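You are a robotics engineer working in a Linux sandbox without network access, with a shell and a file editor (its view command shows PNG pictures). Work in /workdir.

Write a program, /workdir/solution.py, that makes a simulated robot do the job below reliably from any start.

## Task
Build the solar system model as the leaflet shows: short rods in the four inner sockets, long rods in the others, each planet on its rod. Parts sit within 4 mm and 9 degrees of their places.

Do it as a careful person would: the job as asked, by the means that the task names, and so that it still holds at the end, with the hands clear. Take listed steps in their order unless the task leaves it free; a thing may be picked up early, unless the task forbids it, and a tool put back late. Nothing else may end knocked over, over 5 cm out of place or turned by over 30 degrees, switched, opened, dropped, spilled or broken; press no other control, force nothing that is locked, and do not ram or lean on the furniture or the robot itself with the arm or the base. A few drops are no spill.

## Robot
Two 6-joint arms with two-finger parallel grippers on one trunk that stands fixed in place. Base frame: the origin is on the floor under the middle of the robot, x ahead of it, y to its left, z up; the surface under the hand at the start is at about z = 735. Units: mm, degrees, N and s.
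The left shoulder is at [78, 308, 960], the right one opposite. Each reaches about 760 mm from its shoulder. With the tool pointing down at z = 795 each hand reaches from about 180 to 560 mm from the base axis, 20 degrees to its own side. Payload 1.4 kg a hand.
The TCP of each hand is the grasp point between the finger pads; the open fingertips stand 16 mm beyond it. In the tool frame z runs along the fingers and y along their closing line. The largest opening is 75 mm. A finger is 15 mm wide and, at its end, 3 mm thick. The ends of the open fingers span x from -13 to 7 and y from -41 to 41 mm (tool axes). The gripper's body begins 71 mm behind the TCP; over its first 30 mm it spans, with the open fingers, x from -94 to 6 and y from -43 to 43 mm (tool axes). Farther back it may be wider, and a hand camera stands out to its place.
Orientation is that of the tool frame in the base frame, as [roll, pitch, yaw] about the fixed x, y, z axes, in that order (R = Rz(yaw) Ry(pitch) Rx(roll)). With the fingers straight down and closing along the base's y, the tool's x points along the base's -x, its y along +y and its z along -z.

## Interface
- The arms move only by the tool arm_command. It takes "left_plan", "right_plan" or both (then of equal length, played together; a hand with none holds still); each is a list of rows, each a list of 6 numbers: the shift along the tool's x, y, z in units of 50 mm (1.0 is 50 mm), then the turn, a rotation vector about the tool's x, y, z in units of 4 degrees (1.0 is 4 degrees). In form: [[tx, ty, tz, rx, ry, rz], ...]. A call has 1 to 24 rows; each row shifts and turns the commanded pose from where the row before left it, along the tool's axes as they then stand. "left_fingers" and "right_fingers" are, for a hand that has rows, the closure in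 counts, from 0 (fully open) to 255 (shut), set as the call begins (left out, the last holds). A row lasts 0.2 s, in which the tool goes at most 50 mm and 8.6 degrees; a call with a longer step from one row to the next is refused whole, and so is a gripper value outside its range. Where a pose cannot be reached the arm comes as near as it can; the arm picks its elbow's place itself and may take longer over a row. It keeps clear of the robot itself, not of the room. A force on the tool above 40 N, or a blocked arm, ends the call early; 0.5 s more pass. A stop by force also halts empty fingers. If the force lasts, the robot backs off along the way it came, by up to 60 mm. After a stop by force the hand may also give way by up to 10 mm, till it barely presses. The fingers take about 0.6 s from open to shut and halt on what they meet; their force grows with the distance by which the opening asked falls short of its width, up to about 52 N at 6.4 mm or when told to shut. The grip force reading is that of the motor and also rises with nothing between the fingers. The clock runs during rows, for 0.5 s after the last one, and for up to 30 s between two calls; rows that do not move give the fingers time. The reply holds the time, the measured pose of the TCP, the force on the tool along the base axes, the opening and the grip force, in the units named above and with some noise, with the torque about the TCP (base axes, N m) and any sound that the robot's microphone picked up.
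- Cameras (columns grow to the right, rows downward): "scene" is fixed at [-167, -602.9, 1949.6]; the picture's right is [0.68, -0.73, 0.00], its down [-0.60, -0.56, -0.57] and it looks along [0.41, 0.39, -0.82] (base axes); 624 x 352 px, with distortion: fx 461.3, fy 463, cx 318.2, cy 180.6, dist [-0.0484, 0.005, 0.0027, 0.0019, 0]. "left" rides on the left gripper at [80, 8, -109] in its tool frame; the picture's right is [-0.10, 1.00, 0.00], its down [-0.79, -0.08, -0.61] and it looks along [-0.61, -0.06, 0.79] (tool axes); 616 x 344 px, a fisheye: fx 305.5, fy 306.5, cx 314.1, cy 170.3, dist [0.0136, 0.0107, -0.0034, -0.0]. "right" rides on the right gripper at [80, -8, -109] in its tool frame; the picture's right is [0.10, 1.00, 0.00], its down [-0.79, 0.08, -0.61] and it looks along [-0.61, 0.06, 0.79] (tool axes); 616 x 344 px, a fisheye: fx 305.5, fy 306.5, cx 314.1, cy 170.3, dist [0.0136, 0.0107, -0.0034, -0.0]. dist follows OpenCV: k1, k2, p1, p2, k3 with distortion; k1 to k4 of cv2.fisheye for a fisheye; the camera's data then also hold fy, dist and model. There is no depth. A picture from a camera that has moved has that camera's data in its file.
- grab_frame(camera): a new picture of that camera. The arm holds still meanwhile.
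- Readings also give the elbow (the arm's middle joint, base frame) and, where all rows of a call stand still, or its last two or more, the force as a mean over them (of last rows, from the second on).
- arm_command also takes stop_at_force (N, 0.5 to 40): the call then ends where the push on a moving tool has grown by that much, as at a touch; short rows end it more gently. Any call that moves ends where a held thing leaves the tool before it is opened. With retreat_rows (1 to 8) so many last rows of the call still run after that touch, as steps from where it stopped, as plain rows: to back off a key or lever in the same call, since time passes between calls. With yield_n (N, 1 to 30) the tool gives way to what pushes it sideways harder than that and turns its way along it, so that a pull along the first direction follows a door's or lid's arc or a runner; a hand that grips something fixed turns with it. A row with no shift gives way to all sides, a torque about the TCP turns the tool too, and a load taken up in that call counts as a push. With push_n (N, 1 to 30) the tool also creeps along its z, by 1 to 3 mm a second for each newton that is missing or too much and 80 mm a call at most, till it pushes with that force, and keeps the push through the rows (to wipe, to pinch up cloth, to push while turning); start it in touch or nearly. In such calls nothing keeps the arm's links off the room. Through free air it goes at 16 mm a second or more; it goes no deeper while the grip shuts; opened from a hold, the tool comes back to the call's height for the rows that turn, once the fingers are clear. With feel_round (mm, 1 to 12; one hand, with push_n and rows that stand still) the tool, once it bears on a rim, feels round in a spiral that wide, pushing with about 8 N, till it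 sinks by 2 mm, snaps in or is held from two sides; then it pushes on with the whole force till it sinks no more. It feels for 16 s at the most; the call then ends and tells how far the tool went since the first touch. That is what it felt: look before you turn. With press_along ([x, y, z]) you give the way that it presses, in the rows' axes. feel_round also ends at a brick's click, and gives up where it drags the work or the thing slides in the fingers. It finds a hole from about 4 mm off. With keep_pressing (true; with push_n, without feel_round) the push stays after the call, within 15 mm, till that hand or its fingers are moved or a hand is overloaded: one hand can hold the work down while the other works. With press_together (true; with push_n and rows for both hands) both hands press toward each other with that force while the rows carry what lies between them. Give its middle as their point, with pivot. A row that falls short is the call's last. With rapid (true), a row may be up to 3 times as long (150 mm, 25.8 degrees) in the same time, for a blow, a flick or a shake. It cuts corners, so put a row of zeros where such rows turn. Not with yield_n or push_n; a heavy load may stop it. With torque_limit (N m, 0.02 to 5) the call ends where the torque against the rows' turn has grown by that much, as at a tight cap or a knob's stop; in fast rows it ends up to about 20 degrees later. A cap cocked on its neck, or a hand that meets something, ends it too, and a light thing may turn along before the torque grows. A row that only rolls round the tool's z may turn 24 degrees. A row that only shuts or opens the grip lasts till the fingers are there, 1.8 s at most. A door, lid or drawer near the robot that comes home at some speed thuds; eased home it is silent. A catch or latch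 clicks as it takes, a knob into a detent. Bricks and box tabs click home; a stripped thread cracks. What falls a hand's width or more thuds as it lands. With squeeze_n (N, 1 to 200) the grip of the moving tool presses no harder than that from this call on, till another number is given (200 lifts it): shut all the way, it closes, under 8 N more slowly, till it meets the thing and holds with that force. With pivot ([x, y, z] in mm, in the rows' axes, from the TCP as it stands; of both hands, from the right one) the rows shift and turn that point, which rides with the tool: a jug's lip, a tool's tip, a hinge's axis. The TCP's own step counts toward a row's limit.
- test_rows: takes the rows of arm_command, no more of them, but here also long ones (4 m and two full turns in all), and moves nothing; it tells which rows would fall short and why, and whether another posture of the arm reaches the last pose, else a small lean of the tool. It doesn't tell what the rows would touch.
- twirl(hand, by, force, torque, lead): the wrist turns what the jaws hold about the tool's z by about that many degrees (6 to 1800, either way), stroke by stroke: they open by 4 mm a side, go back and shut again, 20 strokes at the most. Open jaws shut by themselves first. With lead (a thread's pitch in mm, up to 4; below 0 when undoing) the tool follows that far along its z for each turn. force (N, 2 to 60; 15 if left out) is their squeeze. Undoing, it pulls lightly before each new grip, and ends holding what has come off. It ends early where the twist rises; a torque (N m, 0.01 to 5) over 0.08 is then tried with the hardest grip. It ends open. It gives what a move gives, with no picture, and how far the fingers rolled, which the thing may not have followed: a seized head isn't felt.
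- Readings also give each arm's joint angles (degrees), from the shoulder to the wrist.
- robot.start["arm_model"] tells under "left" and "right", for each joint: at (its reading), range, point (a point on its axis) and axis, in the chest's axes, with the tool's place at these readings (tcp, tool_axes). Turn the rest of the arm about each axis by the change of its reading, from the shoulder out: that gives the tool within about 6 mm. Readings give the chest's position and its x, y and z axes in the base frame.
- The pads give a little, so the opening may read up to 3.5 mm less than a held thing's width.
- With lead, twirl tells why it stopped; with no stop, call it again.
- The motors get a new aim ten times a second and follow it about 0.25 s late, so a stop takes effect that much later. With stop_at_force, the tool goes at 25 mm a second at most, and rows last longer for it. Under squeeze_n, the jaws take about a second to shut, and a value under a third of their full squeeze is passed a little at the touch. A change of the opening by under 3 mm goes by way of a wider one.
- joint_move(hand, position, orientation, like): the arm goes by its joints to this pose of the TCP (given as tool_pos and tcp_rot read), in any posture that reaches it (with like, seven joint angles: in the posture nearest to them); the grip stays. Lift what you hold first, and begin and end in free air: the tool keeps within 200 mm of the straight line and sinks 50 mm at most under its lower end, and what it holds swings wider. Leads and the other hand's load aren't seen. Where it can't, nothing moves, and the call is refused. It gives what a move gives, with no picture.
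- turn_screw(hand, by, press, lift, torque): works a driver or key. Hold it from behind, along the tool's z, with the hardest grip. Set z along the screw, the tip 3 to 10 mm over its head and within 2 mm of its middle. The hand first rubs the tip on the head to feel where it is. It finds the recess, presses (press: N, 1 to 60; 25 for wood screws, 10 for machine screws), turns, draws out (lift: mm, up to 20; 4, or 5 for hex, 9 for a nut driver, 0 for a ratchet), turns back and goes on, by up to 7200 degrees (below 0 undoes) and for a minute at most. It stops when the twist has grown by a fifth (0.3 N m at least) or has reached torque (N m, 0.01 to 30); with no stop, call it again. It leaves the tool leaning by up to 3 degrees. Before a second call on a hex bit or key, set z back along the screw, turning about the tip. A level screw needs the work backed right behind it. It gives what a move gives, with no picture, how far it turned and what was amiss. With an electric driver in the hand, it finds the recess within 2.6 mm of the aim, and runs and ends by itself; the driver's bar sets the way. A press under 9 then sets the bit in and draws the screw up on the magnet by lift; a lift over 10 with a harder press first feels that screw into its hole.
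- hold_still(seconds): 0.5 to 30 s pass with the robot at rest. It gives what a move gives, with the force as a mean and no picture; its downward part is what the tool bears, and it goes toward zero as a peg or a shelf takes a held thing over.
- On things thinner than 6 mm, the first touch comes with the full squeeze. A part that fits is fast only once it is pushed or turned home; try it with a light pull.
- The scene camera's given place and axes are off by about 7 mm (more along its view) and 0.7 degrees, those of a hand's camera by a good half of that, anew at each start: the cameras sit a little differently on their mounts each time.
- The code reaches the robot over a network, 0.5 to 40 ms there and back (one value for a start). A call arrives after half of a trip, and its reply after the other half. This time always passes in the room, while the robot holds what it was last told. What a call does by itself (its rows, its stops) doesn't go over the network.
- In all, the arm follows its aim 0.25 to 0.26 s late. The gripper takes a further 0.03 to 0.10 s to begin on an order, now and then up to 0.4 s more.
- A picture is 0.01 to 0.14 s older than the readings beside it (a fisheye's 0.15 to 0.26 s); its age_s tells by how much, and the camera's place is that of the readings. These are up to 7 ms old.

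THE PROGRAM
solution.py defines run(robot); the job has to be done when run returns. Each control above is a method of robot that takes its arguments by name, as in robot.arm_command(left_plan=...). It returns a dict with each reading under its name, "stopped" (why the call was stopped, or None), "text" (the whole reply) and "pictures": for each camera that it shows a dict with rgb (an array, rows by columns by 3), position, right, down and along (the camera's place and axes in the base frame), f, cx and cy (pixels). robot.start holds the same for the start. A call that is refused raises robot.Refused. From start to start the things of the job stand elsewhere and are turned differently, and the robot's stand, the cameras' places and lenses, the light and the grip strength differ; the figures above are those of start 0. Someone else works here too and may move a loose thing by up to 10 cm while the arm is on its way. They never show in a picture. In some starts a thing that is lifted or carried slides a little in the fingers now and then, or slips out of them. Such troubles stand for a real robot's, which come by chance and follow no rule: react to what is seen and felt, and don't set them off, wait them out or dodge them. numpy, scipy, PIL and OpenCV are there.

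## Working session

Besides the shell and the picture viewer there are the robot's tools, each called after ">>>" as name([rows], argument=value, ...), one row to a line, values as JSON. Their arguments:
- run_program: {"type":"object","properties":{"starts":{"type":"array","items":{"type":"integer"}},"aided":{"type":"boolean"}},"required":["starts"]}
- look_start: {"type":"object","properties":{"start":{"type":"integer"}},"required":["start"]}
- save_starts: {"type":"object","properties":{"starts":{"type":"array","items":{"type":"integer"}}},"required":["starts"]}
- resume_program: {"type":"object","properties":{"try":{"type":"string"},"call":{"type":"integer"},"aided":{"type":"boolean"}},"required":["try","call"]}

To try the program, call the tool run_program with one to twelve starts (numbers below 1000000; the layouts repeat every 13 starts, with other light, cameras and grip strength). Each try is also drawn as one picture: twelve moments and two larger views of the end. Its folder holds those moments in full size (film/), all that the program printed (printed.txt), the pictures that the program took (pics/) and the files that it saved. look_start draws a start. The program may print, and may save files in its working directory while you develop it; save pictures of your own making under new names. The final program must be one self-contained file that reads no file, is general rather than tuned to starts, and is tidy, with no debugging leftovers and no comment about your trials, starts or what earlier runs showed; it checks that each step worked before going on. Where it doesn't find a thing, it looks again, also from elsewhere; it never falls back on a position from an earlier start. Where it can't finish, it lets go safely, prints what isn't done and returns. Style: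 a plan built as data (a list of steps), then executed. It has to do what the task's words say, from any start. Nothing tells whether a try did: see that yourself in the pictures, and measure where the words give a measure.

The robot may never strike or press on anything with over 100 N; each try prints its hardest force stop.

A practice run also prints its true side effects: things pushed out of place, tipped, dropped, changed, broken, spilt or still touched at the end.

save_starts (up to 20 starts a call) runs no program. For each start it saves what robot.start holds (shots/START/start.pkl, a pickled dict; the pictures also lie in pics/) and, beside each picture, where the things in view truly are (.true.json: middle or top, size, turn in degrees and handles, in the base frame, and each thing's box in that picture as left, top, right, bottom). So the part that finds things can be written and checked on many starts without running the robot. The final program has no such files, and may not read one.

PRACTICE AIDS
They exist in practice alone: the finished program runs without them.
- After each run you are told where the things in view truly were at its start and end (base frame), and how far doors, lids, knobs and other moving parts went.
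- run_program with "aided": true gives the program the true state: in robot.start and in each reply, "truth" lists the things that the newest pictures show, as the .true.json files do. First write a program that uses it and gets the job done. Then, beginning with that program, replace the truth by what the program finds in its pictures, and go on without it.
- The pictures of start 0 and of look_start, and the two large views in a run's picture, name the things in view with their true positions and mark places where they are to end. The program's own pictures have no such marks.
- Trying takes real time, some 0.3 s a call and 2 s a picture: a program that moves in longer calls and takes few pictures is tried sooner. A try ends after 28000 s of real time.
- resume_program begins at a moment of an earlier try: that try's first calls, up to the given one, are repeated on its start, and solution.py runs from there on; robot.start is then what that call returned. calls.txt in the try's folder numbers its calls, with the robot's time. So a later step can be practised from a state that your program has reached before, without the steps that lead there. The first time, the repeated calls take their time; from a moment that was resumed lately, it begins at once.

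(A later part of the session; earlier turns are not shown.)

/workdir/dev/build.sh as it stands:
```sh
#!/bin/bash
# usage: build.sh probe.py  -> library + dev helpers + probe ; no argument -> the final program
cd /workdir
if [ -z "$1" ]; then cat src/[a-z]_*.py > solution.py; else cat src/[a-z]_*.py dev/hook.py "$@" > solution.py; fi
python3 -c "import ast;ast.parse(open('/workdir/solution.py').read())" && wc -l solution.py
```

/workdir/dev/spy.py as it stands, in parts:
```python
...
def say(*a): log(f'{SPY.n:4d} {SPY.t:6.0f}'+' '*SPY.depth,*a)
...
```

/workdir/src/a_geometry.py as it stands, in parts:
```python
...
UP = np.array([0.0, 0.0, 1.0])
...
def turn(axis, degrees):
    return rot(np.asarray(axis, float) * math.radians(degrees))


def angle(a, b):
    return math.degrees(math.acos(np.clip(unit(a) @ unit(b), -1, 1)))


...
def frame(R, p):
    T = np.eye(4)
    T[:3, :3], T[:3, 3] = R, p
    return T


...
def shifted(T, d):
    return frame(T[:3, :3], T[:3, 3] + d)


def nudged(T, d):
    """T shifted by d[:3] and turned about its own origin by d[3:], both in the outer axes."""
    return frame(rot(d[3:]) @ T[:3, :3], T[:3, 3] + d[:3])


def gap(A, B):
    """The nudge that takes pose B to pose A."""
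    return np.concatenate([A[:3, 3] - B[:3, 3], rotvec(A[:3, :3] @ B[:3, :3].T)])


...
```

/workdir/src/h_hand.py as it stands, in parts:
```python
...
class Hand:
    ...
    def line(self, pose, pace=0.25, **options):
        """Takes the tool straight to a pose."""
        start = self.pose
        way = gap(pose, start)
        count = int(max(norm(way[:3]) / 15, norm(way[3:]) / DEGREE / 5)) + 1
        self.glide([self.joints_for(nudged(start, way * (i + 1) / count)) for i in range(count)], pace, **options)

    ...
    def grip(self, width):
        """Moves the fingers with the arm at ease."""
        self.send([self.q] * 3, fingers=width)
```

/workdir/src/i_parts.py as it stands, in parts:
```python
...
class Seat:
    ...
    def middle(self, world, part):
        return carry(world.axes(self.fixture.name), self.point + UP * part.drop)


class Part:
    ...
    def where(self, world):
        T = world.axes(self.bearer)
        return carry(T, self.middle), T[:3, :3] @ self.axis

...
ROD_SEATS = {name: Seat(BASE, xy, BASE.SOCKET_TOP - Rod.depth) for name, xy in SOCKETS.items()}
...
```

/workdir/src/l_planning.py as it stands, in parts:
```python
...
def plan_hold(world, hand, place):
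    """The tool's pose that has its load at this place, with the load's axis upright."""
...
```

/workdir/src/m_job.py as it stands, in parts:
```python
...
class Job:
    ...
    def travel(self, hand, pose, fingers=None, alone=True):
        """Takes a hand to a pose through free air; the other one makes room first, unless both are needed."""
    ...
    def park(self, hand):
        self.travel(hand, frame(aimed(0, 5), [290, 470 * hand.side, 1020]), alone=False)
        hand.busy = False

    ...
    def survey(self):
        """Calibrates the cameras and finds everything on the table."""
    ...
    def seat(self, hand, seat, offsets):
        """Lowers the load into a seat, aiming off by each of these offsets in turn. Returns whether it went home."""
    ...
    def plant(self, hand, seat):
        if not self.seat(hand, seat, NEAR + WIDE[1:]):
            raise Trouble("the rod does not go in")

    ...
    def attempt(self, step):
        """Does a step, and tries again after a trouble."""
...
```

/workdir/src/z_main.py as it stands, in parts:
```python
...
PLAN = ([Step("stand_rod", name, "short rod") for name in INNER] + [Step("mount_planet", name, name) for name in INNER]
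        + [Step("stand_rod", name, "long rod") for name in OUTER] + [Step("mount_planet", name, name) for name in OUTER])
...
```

```bash
cd /workdir; cat src/j_finding.py
```

```text
# ---------------------------------------------------------------- finding the loose parts in pictures

def floor_under(world, points, fixtures=FIXTURES):
    """The height of what a part would lie on at these places; not a number where none can lie."""
    points = points * [1, 1, 0] + UP * TABLE
    floor = np.full(len(points), TABLE)
    for fixture in fixtures:
        own = carry(inv(world.axes(fixture.name)), points)
        floor[fixture.gaps(own)[0] < 6] += fixture.TOP
        for xy in TRAY.places if fixture is TRAY else ():
            floor[np.linalg.norm(own - at(xy, 0), axis=1) < 12] = TABLE + TRAY.posts[0][1]
    return floor


def behind_shelf(eyes, points):
    """Whether the robot's own shelf lies between these eyes and points."""
    x, _, z = np.array([eyes + share * (points - eyes) for share in np.linspace(0.2, 0.8, 7)]).T
    return np.any((x < SHELF_FRONT + 3) & (z < SHELF_TOP) & (z > SHELF_LOW), -1)


def in_sight(view, points, solids, margin=8):
    pixels, eye = view.project(points), view.pose[:3, 3]
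    seen = view.inside(pixels, margin) & (view.sample(pixels, view.blocked) < 0.5)
    seen[seen] = ~hidden(eye, points[seen], solids) & ~behind_shelf(eye, points[seen])
    return seen


def doubled(directions):
    x, y = np.moveaxis(unit(directions), -1, 0)
    return np.stack([x * x - y * y, 2 * x * y], -1)


def spokes_of(view, planet, middles):
    """For balls at these places: their pixels, the pixel steps to their limbs, and those steps' ways in the room."""
    sight = unit(middles - view.pose[:3, 3])
    u = unit(np.cross(sight, view.pose[:3, 1]))
    ways = np.stack([u, np.cross(sight, u)], 1)
    pixels, round_trip = view.project(middles)[:, None], circle(np.zeros(3), UP, 1, 20).points[:, :2]
    return pixels, round_trip @ (view.project(middles[:, None] + planet.radius * ways) - pixels), round_trip @ ways


def shading(view, planet, middles):
    """How much these places darken downward, as a ball does that is lit from above (0 to 1)."""
    if planet.ring:
        return np.ones(len(middles))
    pixels, spokes, ways = spokes_of(view, planet, middles)
    rise = -unit(middles - view.pose[:3, 3])[:, 2:]
    shares = (0.4, 0.75, 0.88)
    upward = np.hstack([k * ways[..., 2] + math.sqrt(1 - k * k) * rise for k in shares])
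    upward -= upward.mean(1, keepdims=True)
    light = np.hstack([view.sample(pixels + k * spokes, view.light) for k in shares])
    return ramp(np.sum(upward * light, 1) / np.sum(upward * upward, 1), 0.05, 0.3)


def ball_scores(view, planet, middles):
    """How much each of these places looks like the planet: its colours within a round edge (1 at best)."""
    like, scores = planet.likeness(view), np.zeros(len(middles))
    i = np.flatnonzero(view.sample(view.project(middles), cv2.blur(like, (13, 13))) > 0.1)
    pixels, spokes, _ = spokes_of(view, planet, middles[i])
    core, limb, around = (view.sample(pixels + k * spokes, like).mean(1) for k in (0.4, 0.75, 1.3))
    edge = np.mean([np.sum(view.sample(pixels + k * spokes, view.grain()) * doubled(spokes), -1).mean(1)
                    for k in (0.88, 1.05)], 0)
    scores[i] = (core + limb) / 2 * np.maximum(edge, 0) * (1 + 0.5 * (limb - around))
    i = np.flatnonzero(scores > 0.03)
    scores[i] *= 0.3 + 0.7 * shading(view, planet, middles[i])
    return scores


def edge_match(view, pose, outline, shifts=np.zeros((1, 3)), masked=True):
    """How well an outline lies along the picture's edges (1 at best), for each of these small shifts of it."""
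    points = carry(pose, outline.points)
    pixels = view.project(points)
    normals = -doubled(view.project(points + outline.tangents @ pose[:3, :3].T) - pixels)
    slopes = np.array([view.project(points + way) - pixels for way in np.eye(3)])
    moved = pixels + np.einsum("si,ink->snk", shifts, slopes)
    seen = view.inside(moved, 2) & (masked * view.sample(moved, view.blocked) < 0.5)
    return np.sum(np.sum(view.sample(moved, view.grain()) * normals, -1) * seen, 1) / (seen.sum(1) + 5)


def fit_part(world, view, part, pose, spread):
    """Fits a part's outline to a picture. The poses, the fit's too, and the spread are in the room's axes.

    The outline is first slid across the line of sight, as far as its spread allows, on to the best edges.
    """
    solids = [(carry(inv(pose), a), carry(inv(pose), b), radius) for a, b, radius in world.solids([part])]

    def outline_of(eye):
        edges = part.outline(eye)
        return edges[~hidden(eye, edges.points, solids)]

    ways = np.array(across(pose[:3, 3] - view.pose[:3, 3]))
    variances, directions = np.linalg.eigh(ways @ spread[:3, :3] @ ways.T)
    steps = np.mgrid[-2:2:23j, -2:2:23j].reshape(2, -1).T
    shifts = steps @ (directions * np.sqrt(variances)).T @ ways
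    match = edge_match(view, pose, outline_of(carry(inv(pose), view.pose[:3, 3])), shifts)
    guess = shifted(pose, shifts[np.argmax(match - 0.01 * np.sum(steps ** 2, 1))])
    R = np.kron(np.eye(2), view.pose[:3, :3])
    reaches = (5, 3, 2, 2) if np.trace(spread[3:, 3:]) > 0.002 else (3, 2, 2)
    fit = fit_pose(view, inv(view.pose) @ guess, R.T @ spread @ R, outline_of, reaches, None, view.blocked)
    found = Fit(view.pose @ fit.pose, fit.seen, fit.parts, R @ fit.information @ R.T, R @ fit.pull)
    found.match = edge_match(view, found.pose, outline_of(inv(fit.pose)[:3, 3]))[0]
    return found


def agreed(fits, pose, spread, slack, sight=np.zeros(3)):
    """The pose on which a guess and fits agree.

    slack is how far the fits may be off as a whole, in mm; along the line of sight, if given, it is 2 mm more.
    """
    information, pull = np.linalg.inv(spread), np.zeros(6)
    off = spread_of(slack, 0.3 * slack)
    off[:3, :3] += np.outer(2 * unit(sight), 2 * unit(sight))
    for fit in fits:
        soften = np.linalg.inv(np.eye(6) + fit.information @ off)
        information = information + soften @ fit.information
        pull += soften @ (fit.pull + fit.information @ gap(fit.pose, pose))
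    return nudged(pose, np.linalg.solve(information, pull))


def measure_part(world, views, part, middle, axis):
    """A part's pose near this place by its edges, and how sure it is that the part is there (1 at best)."""
    solids = world.solids([part])
    views = [view for view in views if in_sight(view, middle[None], solids)[0]]
    pose, fits, scores = frame(basis(axis), middle), [], []
    for view in views:
        fit = fit_part(world, view, part, pose, spread_of((4, 4, 3), part.sway))
        score = ball_scores(view, part, fit.pose[None, :3, 3])[0] if isinstance(part, Planet) else fit.match
        scores.append(score * min(fit.share / 0.7, 1))
        if scores[-1] > 0.15:
            fits.append(fit)
    return agreed(fits, pose, spread_of((6, 6, 1.5), part.sway), 1.0), sum(scores) / (len(scores) + 0.3)


def check_part(world, view, part, mm):
    """A part's pose in a close picture, and how well its outline matches there; None if it is out of sight."""
    pose, spread = part.pose(world), spread_of((mm, mm, 1.2), part.sway)
    if not in_sight(view, pose[None, :3, 3], world.solids([part]))[0]:
        return pose, None
    fit = fit_part(world, view, part, pose, spread)
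    if isinstance(part, Planet):
        middle = fit.pose[:3, 3]
        face = view.project(ball_outline(view.pose[:3, 3], middle, 0.6 * part.radius, 24).points)
        likes = {other: view.sample(face, other.likeness(view)).mean() for other in world.parts
                 if isinstance(other, Planet) and abs(other.radius - part.radius) < 2.5}
        fit.match += 0.3 * shading(view, part, middle[None])[0] - 0.15
        fit.match *= max(likes.values()) < likes[part] + 0.3
    return agreed([fit], pose, spread, 0.5, pose[:3, 3] - view.pose[:3, 3]), fit.match


def ring_axis(world, views, planet, middle):
    """The axis of a ringed planet that lies here, pointing upward."""
    solids = world.solids([planet])
    views = sorted((view for view in views if in_sight(view, middle[None], solids)[0]),
                   key=lambda view: norm(view.pose[:3, 3] - middle))[:4]

    def tried(axis):
        pose = frame(basis(axis), middle)
        for mm, degrees in ((4, 8.0), (2, 1.0)):
            fits = [fit_part(world, view, planet, pose, spread_of(mm, degrees)) for view in views]
            pose = agreed(fits, pose, spread_of(4, 2 * degrees), 1.0)
        return sum(fit.share for fit in fits) * (1 - angle(pose[:3, 2], UP) / 800), pose[:3, 2]

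    leaning = [turn(way, tilt) @ UP for tilt, count in ((20, 6), (38, 12))
               for way in circle(np.zeros(3), UP, 1, count).points]
    return max(map(tried, [UP] + leaning), key=lambda option: option[0])[1]


def search_planet(world, views, planet, cell=4.0):
    """The likeliest poses of a loose planet in these views, the best first."""
    grid = np.mgrid[160:860:cell, -720:620:cell, 0:1].transpose(1, 2, 3, 0)[:, :, 0]
    middles = grid.reshape(-1, 3) + UP * (floor_under(world, grid.reshape(-1, 3)) + planet.drop)[:, None]
    solids = world.solids([planet])
    free = np.isfinite(middles[:, 2])
    for a, b, radius in solids:
        free &= (radius < 10) | (np.linalg.norm(middles - a, axis=1) > 0.8 * (radius + planet.radius))
    total, count = np.zeros((2, *grid.shape[:2]))
    for view in views:
        seen, scores = free.copy(), np.zeros(len(middles))
        seen[free] = in_sight(view, middles[free], [solid for solid in solids if solid[2] > 10])
        scores[seen] = ball_scores(view, planet, middles[seen])
        scores = scores.reshape(total.shape)
        total += ndimage.maximum_filter(scores, 3) + 0.3 * scores
        count += seen.reshape(total.shape)
    scores, found = total.ravel() / (count.ravel() + 0.5) * free, []
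    while len(found) < 5 and scores.max() > 0.6 * max([0.2] + [sure for _, sure in found]):
        middle = middles[np.argmax(scores)]
        axis = ring_axis(world, views, planet, middle) if planet.ring else UP
        found.append(measure_part(world, views, planet, middle, axis))
        scores[~(np.linalg.norm(middles - middle, axis=1) > 20)] = 0
    return [pose for pose, sure in sorted(found, key=lambda option: -option[1]) if sure > 0.08]


def streak_scores(views, solids, rod, middles, axes):
    """How well thin strips in the pictures run along a rod at these places, and end with it (1 at best)."""
    along = np.append(np.linspace(4 - rod.drop, rod.drop - 4, 8), [-rod.drop - 9, rod.drop + 9])
    total, count = np.zeros((2, len(middles)))
    for view in views:
        pixels = view.project(middles[:, None] + along[:, None] * axes[:, None])
        seen = view.inside(pixels, 3) & (view.sample(pixels, view.covered(solids)) < 0.5)
        match = -np.sum(view.sample(pixels, view.streaks()) * doubled(pixels[:, -1:] - pixels[:, :1]), -1)
        total += (np.maximum(match, -0.2) * seen) @ ([1] * 8 + [-1.5] * 2)
        count += seen[:, :8].sum(1)
    return total / (count + 8)


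def search_rod(world, views, earlier, rod):
    """The likeliest poses of a lost rod, standing or lying, the best first. Strips in the earlier views don't count."""
    grid = np.mgrid[170:760:3.0, -520:560:3.0, 0:1].reshape(3, -1).T
    grid[:, 2] = floor_under(world, grid)
    grid, solids, options = grid[np.isfinite(grid[:, 2])], world.solids([rod]), []
    for height, axes in ((rod.drop, UP[None]), (rod.radius, circle(np.zeros(3), UP, 1, 48).points[:24])):
        strength = sum(np.linalg.norm(view.sample(pixels, view.streaks()), axis=1) * view.inside(pixels)
                       for view in views for pixels in [view.project(grid + UP * height)])
        middles = grid[np.argsort(-strength)[:min(30000, 200000 // len(axes))]] + UP * height
        for axis in axes:
            ways = np.tile(axis, (len(middles), 1))
            options.append(np.column_stack([streak_scores(views, solids, rod, middles, ways), middles, ways]))
    options = np.vstack(options)
    scores, middles, axes = np.split(options[np.argsort(-options[:, 0])[:15000]], [1, 4], axis=1)
    before = np.max([streak_scores(earlier, [], rod, middles + shift, axes)
                     for shift in [np.zeros(3), *circle(np.zeros(3), UP, 2, 4).points]], 0)
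    for holder in HOLDERS:
        before[np.linalg.norm(middles - holder.middle(world, rod), axis=1) < 5] = 0
    scores, found = scores[:, 0] - np.maximum(before, 0), []
    while len(found) < 5 and scores.max() > 0.6 * max([0.25] + [score for score, _ in found]):
        best = np.argmax(scores)
        pose, sure = measure_part(world, views, rod, middles[best], axes[best])
        found.append((scores[best], (scores[best] + sure, pose)))
        scores[np.linalg.norm(middles - middles[best], axis=1) < 20] = 0
    return [pose for _, (_, pose) in sorted(found, key=lambda option: -option[1][0])]


def tallness(world, views, seat):
    """How much it looks as if the rod in this seat reached higher than a short one."""
    rod = Rod("upper end", 30.0)
    pose = frame(np.eye(3), seat.middle(world, rod) + UP * 63)
    shifts = np.mgrid[-2:2:5j, -2:2:5j, 0:1].reshape(3, -1).T
    matches = [edge_match(view, pose, rod.outline(view.pose[:3, 3] - pose[:3, 3]), shifts).max()
               for view in views if in_sight(view, pose[None, :3, 3], [])[0]]
    return sum(matches) / (len(matches) + 0.1)


def follow_planet(world, view, planet, doubt, upright):
    """The pose of a held planet, if it shows well. doubt is that of its place, level and along the upright."""
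    tool, pose = world.axes(planet.bearer), planet.pose(world)
    upright = unit(upright * [1, 0, 1])
    axes = tool[:3, :3] @ np.column_stack([np.cross([0, 1, 0], upright), [0, 1, 0], upright])
    spread = spread_of((doubt[0], 0.15, doubt[1]), (0.1, planet.sway, 0.1), axes)
    fit = fit_part(world, view, planet, pose, 3 * spread)
    if fit.share > 0.6 and fit.match > 0.4:
        return agreed([fit], pose, spread, 0.2, pose[:3, 3] - view.pose[:3, 3])
    return pose


def follow_rod(world, view, rod):
    """The pose of a held rod that may have slid down, by its top, which shows in the gap between the fingers."""
    pose, closing = rod.pose(world), world.axes(rod.bearer)[:3, 1]
    outline = rod.outline(carry(inv(pose), view.pose[:3, 3]))
    top = outline[(outline.part == 2) & (np.abs(outline.points @ pose[:3, :3].T @ closing) < 3)]
    slides = np.arange(-1, 22, 0.5)
    match = [edge_match(view, shifted(pose, -slide * pose[:3, 2]), top, masked=False)[0] for slide in slides]
    slide = slides[np.argmax(match - 0.004 * slides)] - 1
    return shifted(pose, -slide * pose[:3, 2]) if slide > 3 and max(match) > max(match[:7]) + 0.15 else pose


def sight_of(world, view, planet, mm):
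    """A picture of a held planet, and the holding tool's axes, set at the planet's middle as it shows there."""
    pose = planet.pose(world)
    fit = fit_part(world, view, planet, pose, spread_of(mm, planet.sway))
    return view, frame(world.axes(planet.bearer)[:3, :3], fit.pose[:3, 3])


def hole_scores(planet, sight, axes, hand_width):
    """How much a picture of a held planet speaks for (over 0) or against each of these axes in the tool.

    The hole shows as a spot that is darker than the flat all round it.
    """
    view, T = sight
    eye = carry(inv(T), view.pose[:3, 3])
    facing = -axes @ unit(eye) - planet.drop / norm(eye)
    some, scores = np.flatnonzero(facing > 0.2), np.zeros(len(axes))
    u = unit(np.cross(axes[some], unit(eye) + [0.01, 0.02, 0.03]))
    spokes = circle(np.zeros(3), UP, 1, 12).points[:, :2] @ np.stack([u, np.cross(axes[some], u)], 1)
    flat = -planet.drop * axes[some, None]
    hand = [(ball[:3], ball[:3], ball[3]) for ball in hand_balls(hand_width) - [*planet.middle, 0]
            if norm(ball[:3] - eye) > 50]
    light, seen = [], []
    for radius in (0.5 * planet.HOLE, (planet.HOLE + planet.FLAT) / 2):
        points = flat + radius * spokes
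        pixels = view.project(carry(T, points))
        light.append(view.sample(pixels, np.log(view.rgb.mean(2) + 6)))
        covered = hidden(eye, points.reshape(-1, 3), hand).reshape(points.shape[:2])
        seen.append(~covered & (view.sample(pixels, view.blocked) < 0.5))
    darker = np.tanh((light[1] - light[0].mean(1, keepdims=True)) / 0.6)
    darker = np.where(darker > 0, darker, 3 * darker)
    scores[some] = np.mean((darker - 0.4) * seen[1], 1) * seen[0].mean(1) ** 2 * ramp(facing[some], 0.2, 0.6)
    return scores


def find_hole(planet, sights, hand_width):
    """The axis of a held planet in the tool's axes; where no hole shows, it is put on the side least seen."""
    if planet.ring:
        axes = np.array([planet.axis, -planet.axis])
        return axes[np.argmax(sum(hole_scores(planet, sight, axes, hand_width) for sight in sights))]
    z, around = np.linspace(-1, 1, 5000), np.arange(5000) * math.pi * (3 - math.sqrt(5))
    axes = np.column_stack([np.sqrt(1 - z * z) * np.cos(around), np.sqrt(1 - z * z) * np.sin(around), z])
    scores = sum(hole_scores(planet, sight, axes, hand_width) for sight in sights)
    near = axes @ axes[np.argmax(scores)] > math.cos(20 * DEGREE)
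    return unit(np.exp((scores[near] - scores.max()) / 0.1) @ axes[near])
```

```bash
cd /workdir; cat src/l_planning.py; cat dev/spy.py dev/hook.py dev/p13.py
```

```text
# ---------------------------------------------------------------- planning grasps, looks and routes

TURNS = np.array([aimed(yaw, pitch, yaw + roll) for pitch, count in ((0, 1), (15, 6), (30, 12), (40, 15), (50, 18))
                  for yaw in np.arange(count) * 360 / count for roll in range(0, 360, 20)])
# For ever tighter places: how much wider than a part the fingers open, the margin they keep, and the extra cost.
SQUEEZES = ((16, 2.0, 0), (8, 2.0, 3), (8, -1.5, 6))


def turns_about(held_axis, axis, count=36):
    """All the tool's orientations in which an axis of the tool lies along an axis of the room."""
    return spin(axis, np.arange(count) * (2 * np.pi / count)) @ basis(axis) @ basis(held_axis).T


def shortfall(value, enough):
    return np.maximum(1 - value / enough, 0) ** 2


def opening_for(part, spare=12):
    return min(part.width + spare, OPEN)


class Room:
    """The obstacles as they stand now, without some parts and with a hand that is in the way."""

    FAR, LEVEL_CREDIT = 30.0, 4.0

    def __init__(self, world, without=(), hand=None):
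        self.fixtures = [(fixture, inv(T)) for fixture, T in world.fixtures()]
        self.solids = world.solids(list(without) + [part for part in world.parts if part.bearer in HANDS])
        self.solids += [(np.array([60.0, y, 860]), np.array([60.0, y, 990]), 70.0) for y in (300, -300)]
        if hand:
            self.solids += [(*carry(hand.pose, [a, b]), radius) for a, b, radius in HAND_HULL]

    def distance(self, points, radii):
        """How far balls stay from everything, up to FAR.

        Heights are well known, so a fingertip's counts more. The arm stops short of the robot's shelf by itself,
        so the distance from that counts less.
        """
        credit = np.where(radii < 5, self.LEVEL_CREDIT, 1)
        d = (points[..., 2] - TABLE - radii) * credit
        for fixture, to_own in self.fixtures:
            aside, above = fixture.gaps(carry(to_own, points))
            d = np.minimum(d, np.maximum(corner_distance(aside, above) - radii, (above - radii) * credit))
        off_shelf = np.maximum(points[..., 2] - SHELF_TOP, SHELF_LOW - points[..., 2])
        d = np.minimum(d, 2.5 + 0.55 * (corner_distance(points[..., 0] - SHELF_FRONT, off_shelf) - radii))
        return np.minimum(d, self.from_solids(points, radii))

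    def from_solids(self, points, radii):
        d, radii = np.full(points.size // 3, self.FAR), np.broadcast_to(radii, points.shape[:-1]).ravel()
        x, y, z = points.reshape(-1, 3).T.copy()
        for a, b, radius in self.solids:
            low, high = np.minimum(a, b) - radius - self.FAR, np.maximum(a, b) + radius + self.FAR
            near = np.flatnonzero((z - radii < high[2]) & (x + radii > low[0]) & (x - radii < high[0])
                                  & (y + radii > low[1]) & (y - radii < high[1]))
            v, e = np.stack([x[near], y[near], z[near]], 1) - a, b - a
            v -= np.clip(v @ e / max(e @ e, 1e-9), 0, 1)[:, None] * e
            d[near] = np.minimum(d[near], np.sqrt(np.einsum("ni,ni->n", v, v)) - radius - radii[near])
        return d.reshape(points.shape[:-1])

    def clearance(self, R, p, balls):
        """How far a set of balls in the tool's axes stays from everything, for arrays of tool poses."""
        return self.distance(p[:, None] + balls[:, :3] @ R.transpose(0, 2, 1), balls[:, 3]).min(1)

    def arm_clearance(self, hand, q):
        return self.distance(hand.chain.forearm(q) + hand.estimate.shift(hand.name), 38.0).min(1)


def awkwardness(hand, room, R, p, width, lift=0.0, margin=2.0):
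    """What it costs to work at each of these poses; infinite where not even this margin, in mm, is left.

    The open hand comes and goes along its fingers, and what it holds is lifted or lowered by lift.
    """
    offsets = [-STANDOFF * R[:, :, 2], -0.4 * STANDOFF * R[:, :, 2], np.zeros_like(p) + UP * lift, np.zeros_like(p)]
    spare = slack = np.inf
    for offset in offsets[::2] + offsets[-1:]:
        q = hand.chain.inverse(R, p + offset - hand.estimate.shift(hand.name))
        read = q - hand.estimate.joint_errors(hand.name, q)
        spare = np.minimum(spare, np.minimum(hand.chain.room(q) + 2, hand.chain.room(read)))
        slack = np.minimum(slack, hand.chain.slack(read))
    cost, clear = np.full(len(R), np.inf), np.full(len(R), -np.inf)
    good = spare > max(1.5 * margin, 1)
    for pose in hand.balked:
        good &= (np.linalg.norm(p - pose[:3, 3], axis=1) > 60) | (np.einsum("nij,ij->n", R, pose[:3, :3]) < 2.85)
    clear[good] = room.arm_clearance(hand, q[good])
    for offset in offsets[::-1]:
        good &= clear > margin
        clear[good] = np.minimum(clear[good], room.clearance(R[good], (p + offset)[good], hand_balls(width)))
    good &= clear > margin
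    twist = (q[:, 4] / DEGREE - 90) ** 2 / 90 ** 2 + (q[:, 5] / DEGREE) ** 2 / 150 ** 2
    cost[good] = (12 * shortfall(clear, 9) + 2 * shortfall(clear, 22) + 4 * shortfall(spare, 18)
                  + 4 * shortfall(slack, 32) + twist)[good]
    return cost


def cheapest(R, p, cost, what):
    if not np.isfinite(cost.min()):
        raise Unreachable(f"there is no way to {what}")
    return frame(R[np.argmin(cost)], p[np.argmin(cost)])


def plan_route(hand, room, goal, balls):
    """The corners of a low way through free air to these joint angles."""
    chain, limits = hand.chain, hand.chain.limits + np.radians([2, -2])

    def clearance(qs):
        qs = qs + hand.estimate.joint_errors(hand.name, qs)
        poses = np.array([shifted(chain.forward(q)[0], hand.estimate.shift(hand.name)) for q in qs])
        return np.minimum(room.clearance(poses[:, :3, :3], poses[:, :3, 3], balls), room.arm_clearance(hand, qs))

    def raised(q, z):
        T = chain.forward(q)[0]
        return np.clip(chain.solve(shifted(T, UP * (z - T[2, 3]))), *limits.T) if z > T[2, 3] else q

    ends = clearance(np.array([hand.q, goal]))
    if ends[1] < -3 or chain.room(goal) < -3:
        raise Unreachable("the place is out of reach")
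    best = (-np.inf, None)
    for z, tuck in sorted(itertools.product(TABLE + np.arange(75, 301, 25.0), (0, 0.4, 0.8)),
                          key=lambda option: option[0] + 200 * option[1]):
        first, last = raised(hand.q, z), raised(goal, z)
        between = (first + last) / 2
        between[1:5] += tuck * (np.radians([15, 90, 70, 90]) - between[1:5])
        corners = np.array([hand.q, first, between, last, goal])
        way = np.vstack([np.linspace(a, b, int(np.abs(b - a).max() / DEGREE / 2) + 2)
                         for a, b in zip(corners, corners[1:])])
        from_ends = np.abs(way[:, None] - corners[[0, -1]]).max(2) / DEGREE
        wanted = np.minimum(22, (ends - 1 + 1.2 * from_ends).min(1))
        margin = (clearance(way) - wanted).min()
        if margin > best[0]:
            best = (margin, corners[1:])
        if margin >= 0:
            break
    if best[0] < -12:
        raise Unreachable("there is no free way")
    return best[1]


def plan_look(world, hand, point):
    """The cost and the tool's pose of a close look at a point from above."""
    way = point - hand.chain.foot
    yaw, pitch, distance = (a.ravel() for a in np.meshgrid(range(-80, 81, 20), range(-50, 41, 10), (210, 260, 320)))
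    R = np.array([aimed(math.atan2(way[1], way[0]) / DEGREE + a, b) for a, b in zip(yaw, pitch)])
    mount = hand.estimate.mount[hand.name]
    p = point - np.einsum("nij,nj->ni", R, carry(mount, distance[:, None] * unit([0, -0.27, 1])))
    others = [solid for solid in world.solids() if norm(solid[1] - point) > 45]
    eyes = p + R @ mount[:3, 3]
    cost = (awkwardness(hand, Room(world), R, p, OPEN) + np.abs(pitch - 5) / 15 + distance / 80 + np.abs(yaw) / 80
            + 4 * hidden(point, eyes, [(a, b, radius + 12) for a, b, radius in others])
            + 6 * behind_shelf(eyes, point) + 4 * behind_shelf(eyes, point - [25, 0, 0]))
    return cost.min(), frame(R[np.argmin(cost)], p[np.argmin(cost)])


class Grasp:
    """A way to take a part: the hand, its axes, where the part's middle lies in them, and its opening."""

    def __init__(self, cost=np.inf, hand=None, part=None, R=None, held=None, opening=None):
        self.cost, self.hand, self.part, self.R, self.held, self.opening = cost, hand, part, R, held, opening

    def pose(self, world):
        return frame(self.R, self.part.where(world)[0] - self.R @ self.held)


def hold_axes(part, leans):
    """Ways in which a part's axis may lie in the tool's axes, with their leans and side tilts in degrees."""
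    sides = [0] if part.level_grip else [0, 20, -20, 40, -40]
    lean, side = (a.ravel() * DEGREE for a in np.meshgrid(leans, sides))
    axes = np.stack([-np.sin(lean) * np.cos(side), np.sin(side), -np.cos(lean) * np.cos(side)], 1)
    return axes, lean / DEGREE, side / DEGREE


def hold_costs(hand, room, axes, middles, middle, axis, *moves):
    """For each hold, the tool's best orientation that has the part at this place, and what it costs."""
    R = np.array([turns_about(held, axis) for held in axes])
    p = middle - np.einsum("nkij,nj->nki", R, middles)
    cost, down = np.full(R.shape[:2], np.inf), R[..., 2, 2] < -0.2
    cost[down] = awkwardness(hand, room, R[down], p[down], *moves)
    return R[np.arange(len(R)), cost.argmin(1)], cost.min(1)


def best_grasp(world, parts, axes, later):
    """The best way to take one of these like parts, given what each hold will cost each hand later."""
    best = Grasp()
    ends = [(part, end) for part in parts for end in ((1, -1) if part.lying else (1,))]
    for (spare, margin, extra), (hand, costs), (part, end) in itertools.product(SQUEEZES, later.items(), ends):
        costs = costs + extra + 0.3 * (not hand.busy)
        some = np.flatnonzero(costs < best.cost)
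        if len(some):
            middles, opening = np.array([part.held_middle(axis) for axis in axes[some]]), opening_for(part, spare)
            R, now = hold_costs(hand, Room(world, [part]), end * axes[some], middles, *part.where(world), opening,
                                part.depth + 14, margin)
            k = np.argmin(costs[some] + now)
            best = min(best, Grasp(costs[some[k]] + now[k], hand, part, R[k], middles[k], opening),
                       key=lambda grasp: grasp.cost)
    return best


def seating_costs(world, part, place):
    """The holds in which a part might be brought upright to a place, and what they cost each hand there."""
    axes, lean, side = hold_axes(part, np.arange(-60, 76, 7.5))
    middles = np.array([part.held_middle(axis) for axis in axes])
    costs = ((lean - 10) / 50) ** 2 + (np.maximum(lean - 25, 0) / 14) ** 2 + np.abs(side) / 12
    return axes, {hand: costs + hold_costs(hand, Room(world, [part]), axes, middles, place, UP, opening_for(part),
                                           part.hover)[1] for hand in world.hands.values()}


def plan_relay(world, rods, seats, axes, later):
    """The best way to take a rod to one of these seats, at the cost of that and of the way on from there."""
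    best, stand_in = (Grasp(), None), Rod(rods[0].name, rods[0].length)
    for seat in seats:
        stand_in.settle(world, seat)
        onward = best_grasp(world, [stand_in], axes, later).cost
        if onward < best[0].cost:
            costs = seating_costs(world, stand_in, stand_in.where(world)[0])[1]
            grasp = best_grasp(world, rods, axes, {hand: cost + onward for hand, cost in costs.items()})
            best = min(best, (grasp, seat), key=lambda option: option[0].cost)
    return best


def plan_hold(world, hand, place):
    """The tool's pose that has its load at this place, with the load's axis upright."""
    part = hand.load
    R = turns_about(part.axis, UP, 72)
    p = place - R @ part.middle
    return cheapest(R, p, awkwardness(hand, Room(world), R, p, opening_for(part), part.hover, 0.5),
                    f"hold the {part.name} there")


def free_spots(world, planet, hand, taker):
    """A few bare places between the fixtures that the hand reaches well, and how far they are for the taker."""
    hull = cv2.convexHull(np.float32(np.vstack([carry(T, f.footprint)[:, :2] for f, T in world.fixtures()])))
    spots = np.array([[x, y, 0.0] for x in range(220, 620, 10) for y in range(-450, 450, 10)
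                      if cv2.pointPolygonTest(hull, (x, y), True) > -10])
    spots[:, 2] = floor_under(world, spots)
    around = circle(np.zeros(3), UP, planet.radius + 14, 12).points
    level = np.all([floor_under(world, spots + offset) == spots[:, 2] for offset in around], 0)
    spots = spots[level & (spots[:, 2] < TABLE + TRAY.TOP + 1)]
    room = Room(world, [planet]).from_solids(spots + UP * 15, planet.width / 2 + 20)
    near, far = (np.maximum(np.linalg.norm((spots - arm.chain.foot)[:, :2], axis=1) / 100 - 3.8, 0) ** 2
                 for arm in (hand, taker))
    cost = np.where(room > -12, near + far - room / 8 + np.maximum(310 - spots[:, 0], 0) / 30, np.inf)
    chosen = []
    while len(chosen) < 6 and cost.min(initial=np.inf) < 12:
        best = np.argmin(cost)
        chosen.append((spots[best], far[best] - room[best] / 30 + 1))
        cost[np.linalg.norm(spots - spots[best], axis=1) < 60] = np.inf
    return chosen


def resting_costs(world, hand, planet, axes, held, spot):
    """What it costs to set a planet down here, for each of its axes in the tool and each of the TURNS."""
    p = spot + UP * planet.drop - TURNS @ held
    tilt = np.arccos(np.clip(axes @ TURNS[:, 2].T, -1, 1)) / DEGREE
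    return (awkwardness(hand, Room(world, [planet]), TURNS, p, opening_for(planet), 25)
            + tilt / 12 + 4 * (tilt > 12) + (1 + TURNS[:, 2, 2]))


def plan_shift(world, planet, taker):
    """The best way to take a planet in order to set it down more upright, and nearer to the taker."""
    axes, _, side = hold_axes(planet, np.arange(-180, 180, 7.5))
    later = {}
    for hand in world.hands.values():
        tables = [resting_costs(world, hand, planet, axes, planet.held_middle(UP), spot).min(1) + cost
                  for spot, cost in free_spots(world, planet, hand, taker)]
        later[hand] = np.min(tables + [np.full(len(axes), np.inf)], 0) + np.abs(side) / 30
    return best_grasp(world, [planet], axes, later)


def plan_rest(world, hand, taker):
    """The tool's pose that sets its planet down as upright as can be."""
    planet, best = hand.load, (np.inf, None)
    for spot, extra in free_spots(world, planet, hand, taker):
        costs = resting_costs(world, hand, planet, planet.axis[None], planet.middle, spot)[0]
        R = TURNS[np.argsort(costs)[:20]]
        R = np.concatenate([R, [swing(turned @ planet.axis, UP) @ turned for turned in R]])
        tilt = np.arccos(np.clip(R[:, 2] @ planet.axis, -1, 1)) / DEGREE
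        p = spot + UP * planet.height(tilt)[:, None] - R @ planet.middle
        cost = (awkwardness(hand, Room(world), R, p, opening_for(planet), 25, 0.5)
                + tilt / 12 + 4 * ramp(tilt, 3, 14) + extra)
        best = min(best, (cost.min(), frame(R[np.argmin(cost)], p[np.argmin(cost)])), key=lambda option: option[0])
    if best[1] is None:
        raise Unreachable(f"there is no way to set {planet.name} down")
    return best[1]

TN={'small grey':'Mercury','cream':'Venus','blue and green':'Earth','red':'Mars','striped orange':'Jupiter','ringed yellow':'Saturn','teal':'Uranus','dark blue':'Neptune'}
class Spy:
    """dev: counts calls, logs pictures' meta data"""
    def __init__(s,robot):
        s.robot=robot; s.start=robot.start; s.Refused=robot.Refused; s.n=0; s.t=0; s.truth=[]; s.pics=[]; s.job=None; s.depth=0; s.cpu=time.process_time(); s.moves=[]; s.tracks=[]; s.sights=[]
        s.cmd={h:frame(from_euler(s.start[h+'_tcp_rot']),s.start[h+'_tool_pos']) for h in HANDS}
    def __getattr__(s,name):
        def call(**k):
            r=getattr(s.robot,name)(**k); s.n+=1; s.t=r.get('time',s.t)
            if name=='grab_frame': s.truth=r.get('truth') or []; s.data={a:b for a,b in r['pictures'][k['camera']].items() if a!='rgb'}
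            if r.get('stopped'): log('   !!',s.n,r['stopped'][:130])
            for l in r.get('text','').splitlines():
                if not l.startswith(('left','right','chest','time','stopped','truth','stops so')) and name=='arm_command' and l.strip(): log('   ..',s.n,l[:200])
            for h in HANDS:
                if h+'_plan' in k:
                    path=[]
                    for row in k[h+'_plan']: s.cmd[h]=s.cmd[h]@frame(rot(np.array(row[3:])*4*DEGREE),np.array(row[:3])*50); path.append(s.cmd[h])
                    read=frame(from_euler(r[h+'_tcp_rot']),r[h+'_tool_pos']); c=s.job.hands[h].chain
                    s.moves.append((s.n,h,np.float32([c.solve(T) for T in path]),c.solve(read),sys._getframe(2).f_code.co_name,bool(r.get('stopped'))))
                    if r.get('stopped'): s.cmd[h]=read
            return r
        return call
SPY=None
def say(*a): log(f'{SPY.n:4d} {SPY.t:6.0f}'+' '*SPY.depth,*a)
def after(cls,name,post=None,pre=None):
    f=getattr(cls,name) if not isinstance(cls,dict) else cls[name]
    def g(*a,**k):
        if pre: pre(*a,**k)
        SPY.depth+=1
        try: r=f(*a,**k)
        except Trouble as e:
            if not hasattr(e,'said'): e.said=1; say('TROUBLE in',name,str(e)[:100])
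            raise
        finally: SPY.depth-=1
        if post: post(r,*a,**k)
        return r
    if isinstance(cls,dict): cls[name]=g
    else: setattr(cls,name,g)
def true_of(part,W):
    n=[t for t in SPY.truth if TN.get(t['name'].replace(' planet',''),t['name'])==part.name]
    if not n or not part.bearer: return ''
    t=min(n,key=lambda t:norm(t['centre']-part.where(W)[0])); return f"true {t['centre']} tilt {t['tilt']}"
def note_view(v,tag):
    W=SPY.job.world; h=W.hands[v.hand]; v.n=SPY.n
    SPY.pics.append(dict(n=SPY.n,tag=tag,hand=v.hand,data=SPY.data,width=v.width,pose=v.pose,mount=W.estimate.mount[v.hand],balance=h.balance,truth=SPY.truth,x=W.estimate.x.copy(),index=dict(W.estimate.index),mounts=dict(W.estimate.mount),reads={k:x.read for k,x in W.hands.items()},tools={k:x.pose for k,x in W.hands.items()},widths={k:x.width for k,x in W.hands.items()},
        fixtures={f.name:T for f,T in W.fixtures()},parts=[(p.name,p.bearer,*p.where(W),bool(p.seat)) for p in W.parts if p.bearer]))
def tip_miss(job,h):
    p=h.load
    if not p: return ''
    m,a=p.where(job.world); t=m-a*p.drop; B=job.world.axes('base')
    P=[carry(B,at(SOCKETS[n],18+(0 if isinstance(p,Rod) else (60 if n in('Mercury','Venus','Earth','Mars') else 95)-p.depth))) for n in SOCKETS]+[carry(job.world.axes('rack'),s.point) for s in HOLDERS]
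    d=min((t-x for x in P),key=lambda d:norm(d[:2]))
    side=unit(h.pose[:3,1]*[1,1,0]); return np.array([d@np.cross(side,UP),d@side,d[2]]).round(1) if norm(d[:2])<12 else ''
def spy_on(robot):
    global SPY
    SPY=Spy(robot); G=globals()
    def pressed(r,h,*a): say(f'press ended {r:.1f} miss',tip_miss(SPY.job,h),'steps',np.round(SPY.low,1).tolist(),'F',h.force)
    def start_press(h,*a): SPY.low=[]; say('press from',tip_miss(SPY.job,h),f'strokes {SPY.strokes} pitch {angle(h.pose[:3,2],-UP):.0f}'); SPY.strokes=0
    SPY.strokes=0
    after(Job,'__init__',lambda r,j,*a:setattr(SPY,'job',j))
    after(Job,'look',lambda v,j,h,*a,**k:note_view(v,sys._getframe(2).f_code.co_name))
    after(Job,'travel',lambda r,j,h,p,*a,**k:norm(gap(h.pose,p)[:3])>5 and say('travel',h.name,p[:3,3].round(0),'err',gap(h.pose,p)[:3]))
    after(Job,'watch',lambda r,j,h,*a,**k:say('watch',h.load.middle.round(1),h.load.axis,'w',h.width,SPY.fitted if isinstance(h.load,Planet) else '',true_of(h.load,j.world)))
    after(Hand,'lower',lambda r,h,mm:SPY.low.append((mm,r)))
    after(Hand,'stroke',lambda r,*a:setattr(SPY,'strokes',SPY.strokes+1))
    after(Hand,'press',pressed,start_press)
    after(Hand,'line',lambda r,h,p,*a,**k:norm(gap(h.pose,p)[:3])>3 and say('line err',gap(h.pose,p)[:3],'F',h.force))
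    after(Hand,'close_in',lambda r,h,p:say('closed in',gap(h.pose,p)[:3].round(1)))
    after(Hand,'settle',lambda r,h:say('SECOND LOOK'))
    after(Job,'pick',None,lambda j,g:g.hand and say('PICK',g.part.name,g.hand.name,f'cost {g.cost:.1f} open {g.opening} pitch {angle(g.R[:,2],-UP):.0f}',g.part.where(j.world)[0].round(0),g.part.bearer))
    after(Job,'attempt',None,lambda j,s:j.holds(s) or say('=====',s))
    after(Job,'seat',lambda r,*a:say('SEAT',r))
    after(Job,'inspect',lambda r,j,h:say(f'INSPECT {r:.0f}',h.load.axis,f'tilt {angle(h.load.where(j.world)[1],UP):.0f}',true_of(h.load,j.world)))
    after(Job,'set_down',None,lambda j,h,t:say('SETDOWN',h.load.name))
    after(Job,'release',None,lambda j,h:SPY.depth and h.load.name in j.planets and say('release at',h.load.where(j.world)[0].round(0),f'tilt {angle(h.load.where(j.world)[1],UP):.0f}'))
    for n in ('find','locate','recover','review','let_go','sweep','find_rod'):
        if hasattr(Job,n): after(Job,n,None,lambda j,*a,n=n:say(n.upper(),getattr(a[0],'name','') if a else ''))
    after(Job,'survey',lambda r,j:say('SURVEYED',{n:p.where(j.world)[0].round(0).tolist() if p.bearer else None for n,p in j.planets.items()}))
    after(G,'fit_part',lambda f,W,v,p,T,*a,**k:setattr(SPY,'fitted',f'fit {f.hits}/{f.seen} m{f.match:.2f} '+str((W.axes(p.bearer)[:3,:3].T@(carry(f.pose,-UP*p.drop)-carry(T,-UP*p.drop))).round(1)) if p.bearer else ''))
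    after(G,'check_part',lambda r,W,v,p,mm:(mm!=4 or (r[1] or 1)<.5) and say('check',p.name,mm,r[1] and round(r[1],2),'moved',(r[0][:3,3]-p.where(W)[0]).round(1),f'tilt {angle(r[0][:3,2],UP):.0f}',true_of(p,W) if mm!=1.5 else ''))
    after(G,'search_rod',lambda r,*a:say('rod candidates',*[f'{T[:3,3].round(0)}{angle(T[:3,2],UP):.0f}' for T in r]))
    after(World,'track',lambda f,W,v,x,*a,**k:SPY.tracks.append((SPY.n,x.name,f.seen,f.hits)))
    after(G,'find_hole',lambda r,p,S,*a:SPY.sights.append((p.name,p.axis,[(v.n,T) for v,T in S],a,r)))
    return SPY
def spy_end():
    j=SPY.job; say('END cpu',round(time.process_time()-SPY.cpu),'undone',[str(s) for s in PLAN if not j.holds(s)]); pickle.dump(dict(pics=SPY.pics,moves=SPY.moves,tracks=SPY.tracks,sights=SPY.sights),open('log.pkl','wb'))
_run=run
def run(robot):
    robot=spy_on(robot)
    try: (dev_run if 'dev_run' in globals() else _run)(robot)
    except Exception: log(traceback.format_exc())
    spy_end()

import pickle, time, traceback, sys
np.set_printoptions(precision=2,suppress=True,linewidth=200)
_out=open('out.txt','w')
def log(*a):
    _out.write(' '.join(str(x) for x in a)+'\n'); _out.flush()
def dev_run(robot):
    job=Job(robot); job.survey(); W=job.world; rng=np.random.default_rng(int(robot.start['right_tool_pos'][0]*10))
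    for k,(name,kind) in enumerate([('Mercury','short rod'),('Jupiter','long rod'),('Mars','short rod'),('Saturn','long rod'),('Venus','short rod'),('Neptune','long rod')]):
        seat=ROD_SEATS[name]; h=job.fetch_rod(seat,kind); rod=h.load
        goal=shifted(plan_hold(W,h,seat.middle(W,rod)),UP*45); a=h.pose; s=(0.0,0.25,0.5,0.75,0.9,0.12)[k]
        if s: job.travel(h,shifted(nudged(a,gap(goal,a)*s),UP*25))
        h.grip(20); rod.lose(); h.load=None; h.line(shifted(h.pose,UP*30))
    job.sweep(); job.sweep(SWEEPS[1])
    for t in SPY.truth:
        if 'rod' in t['name']: say({k:v for k,v in t.items() if k!='box'})
```

```bash
cd /workdir; cat > dev/p14.py <<'EOF'
def dev_run(robot):
    job=Job(robot); job.survey(); W=job.world; done=set(); plant=job.plant
    spec={'Mercury':(0.4,40),'Jupiter':(0.3,0),'Mars':(0.85,30),'Saturn':(0.5,45)}
    def dropping(h,seat):
        name=next((n for n,s in ROD_SEATS.items() if s is seat),None)
        if name in spec and name not in done:
            done.add(name); s,tilt=spec[name]; rod=h.load
            goal=shifted(plan_hold(W,h,seat.middle(W,rod)),UP*45); a=h.pose
            T=shifted(nudged(a,gap(goal,a)*s),UP*25)
            for sign in (1,-1,0):
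                try:
                    job.travel(h,frame(T[:3,:3]@turn([0,1,0],sign*tilt),T[:3,3])); break
                except Unreachable: pass
            say('DROP at',rod.where(W)[0].round(0),angle(rod.where(W)[1],UP))
            h.grip(25); h.line(shifted(h.pose,UP*40)); h.grip(0)
        return plant(h,seat)
    job.plant=dropping
    for step in PLAN:
        if step.action=='stand_rod' and step.socket in spec: job.attempt(step)
    for h in job.hands.values(): job.park(h)
EOF
dev/build.sh dev/spy.py dev/p14.py
```

```text
2486 solution.py
```

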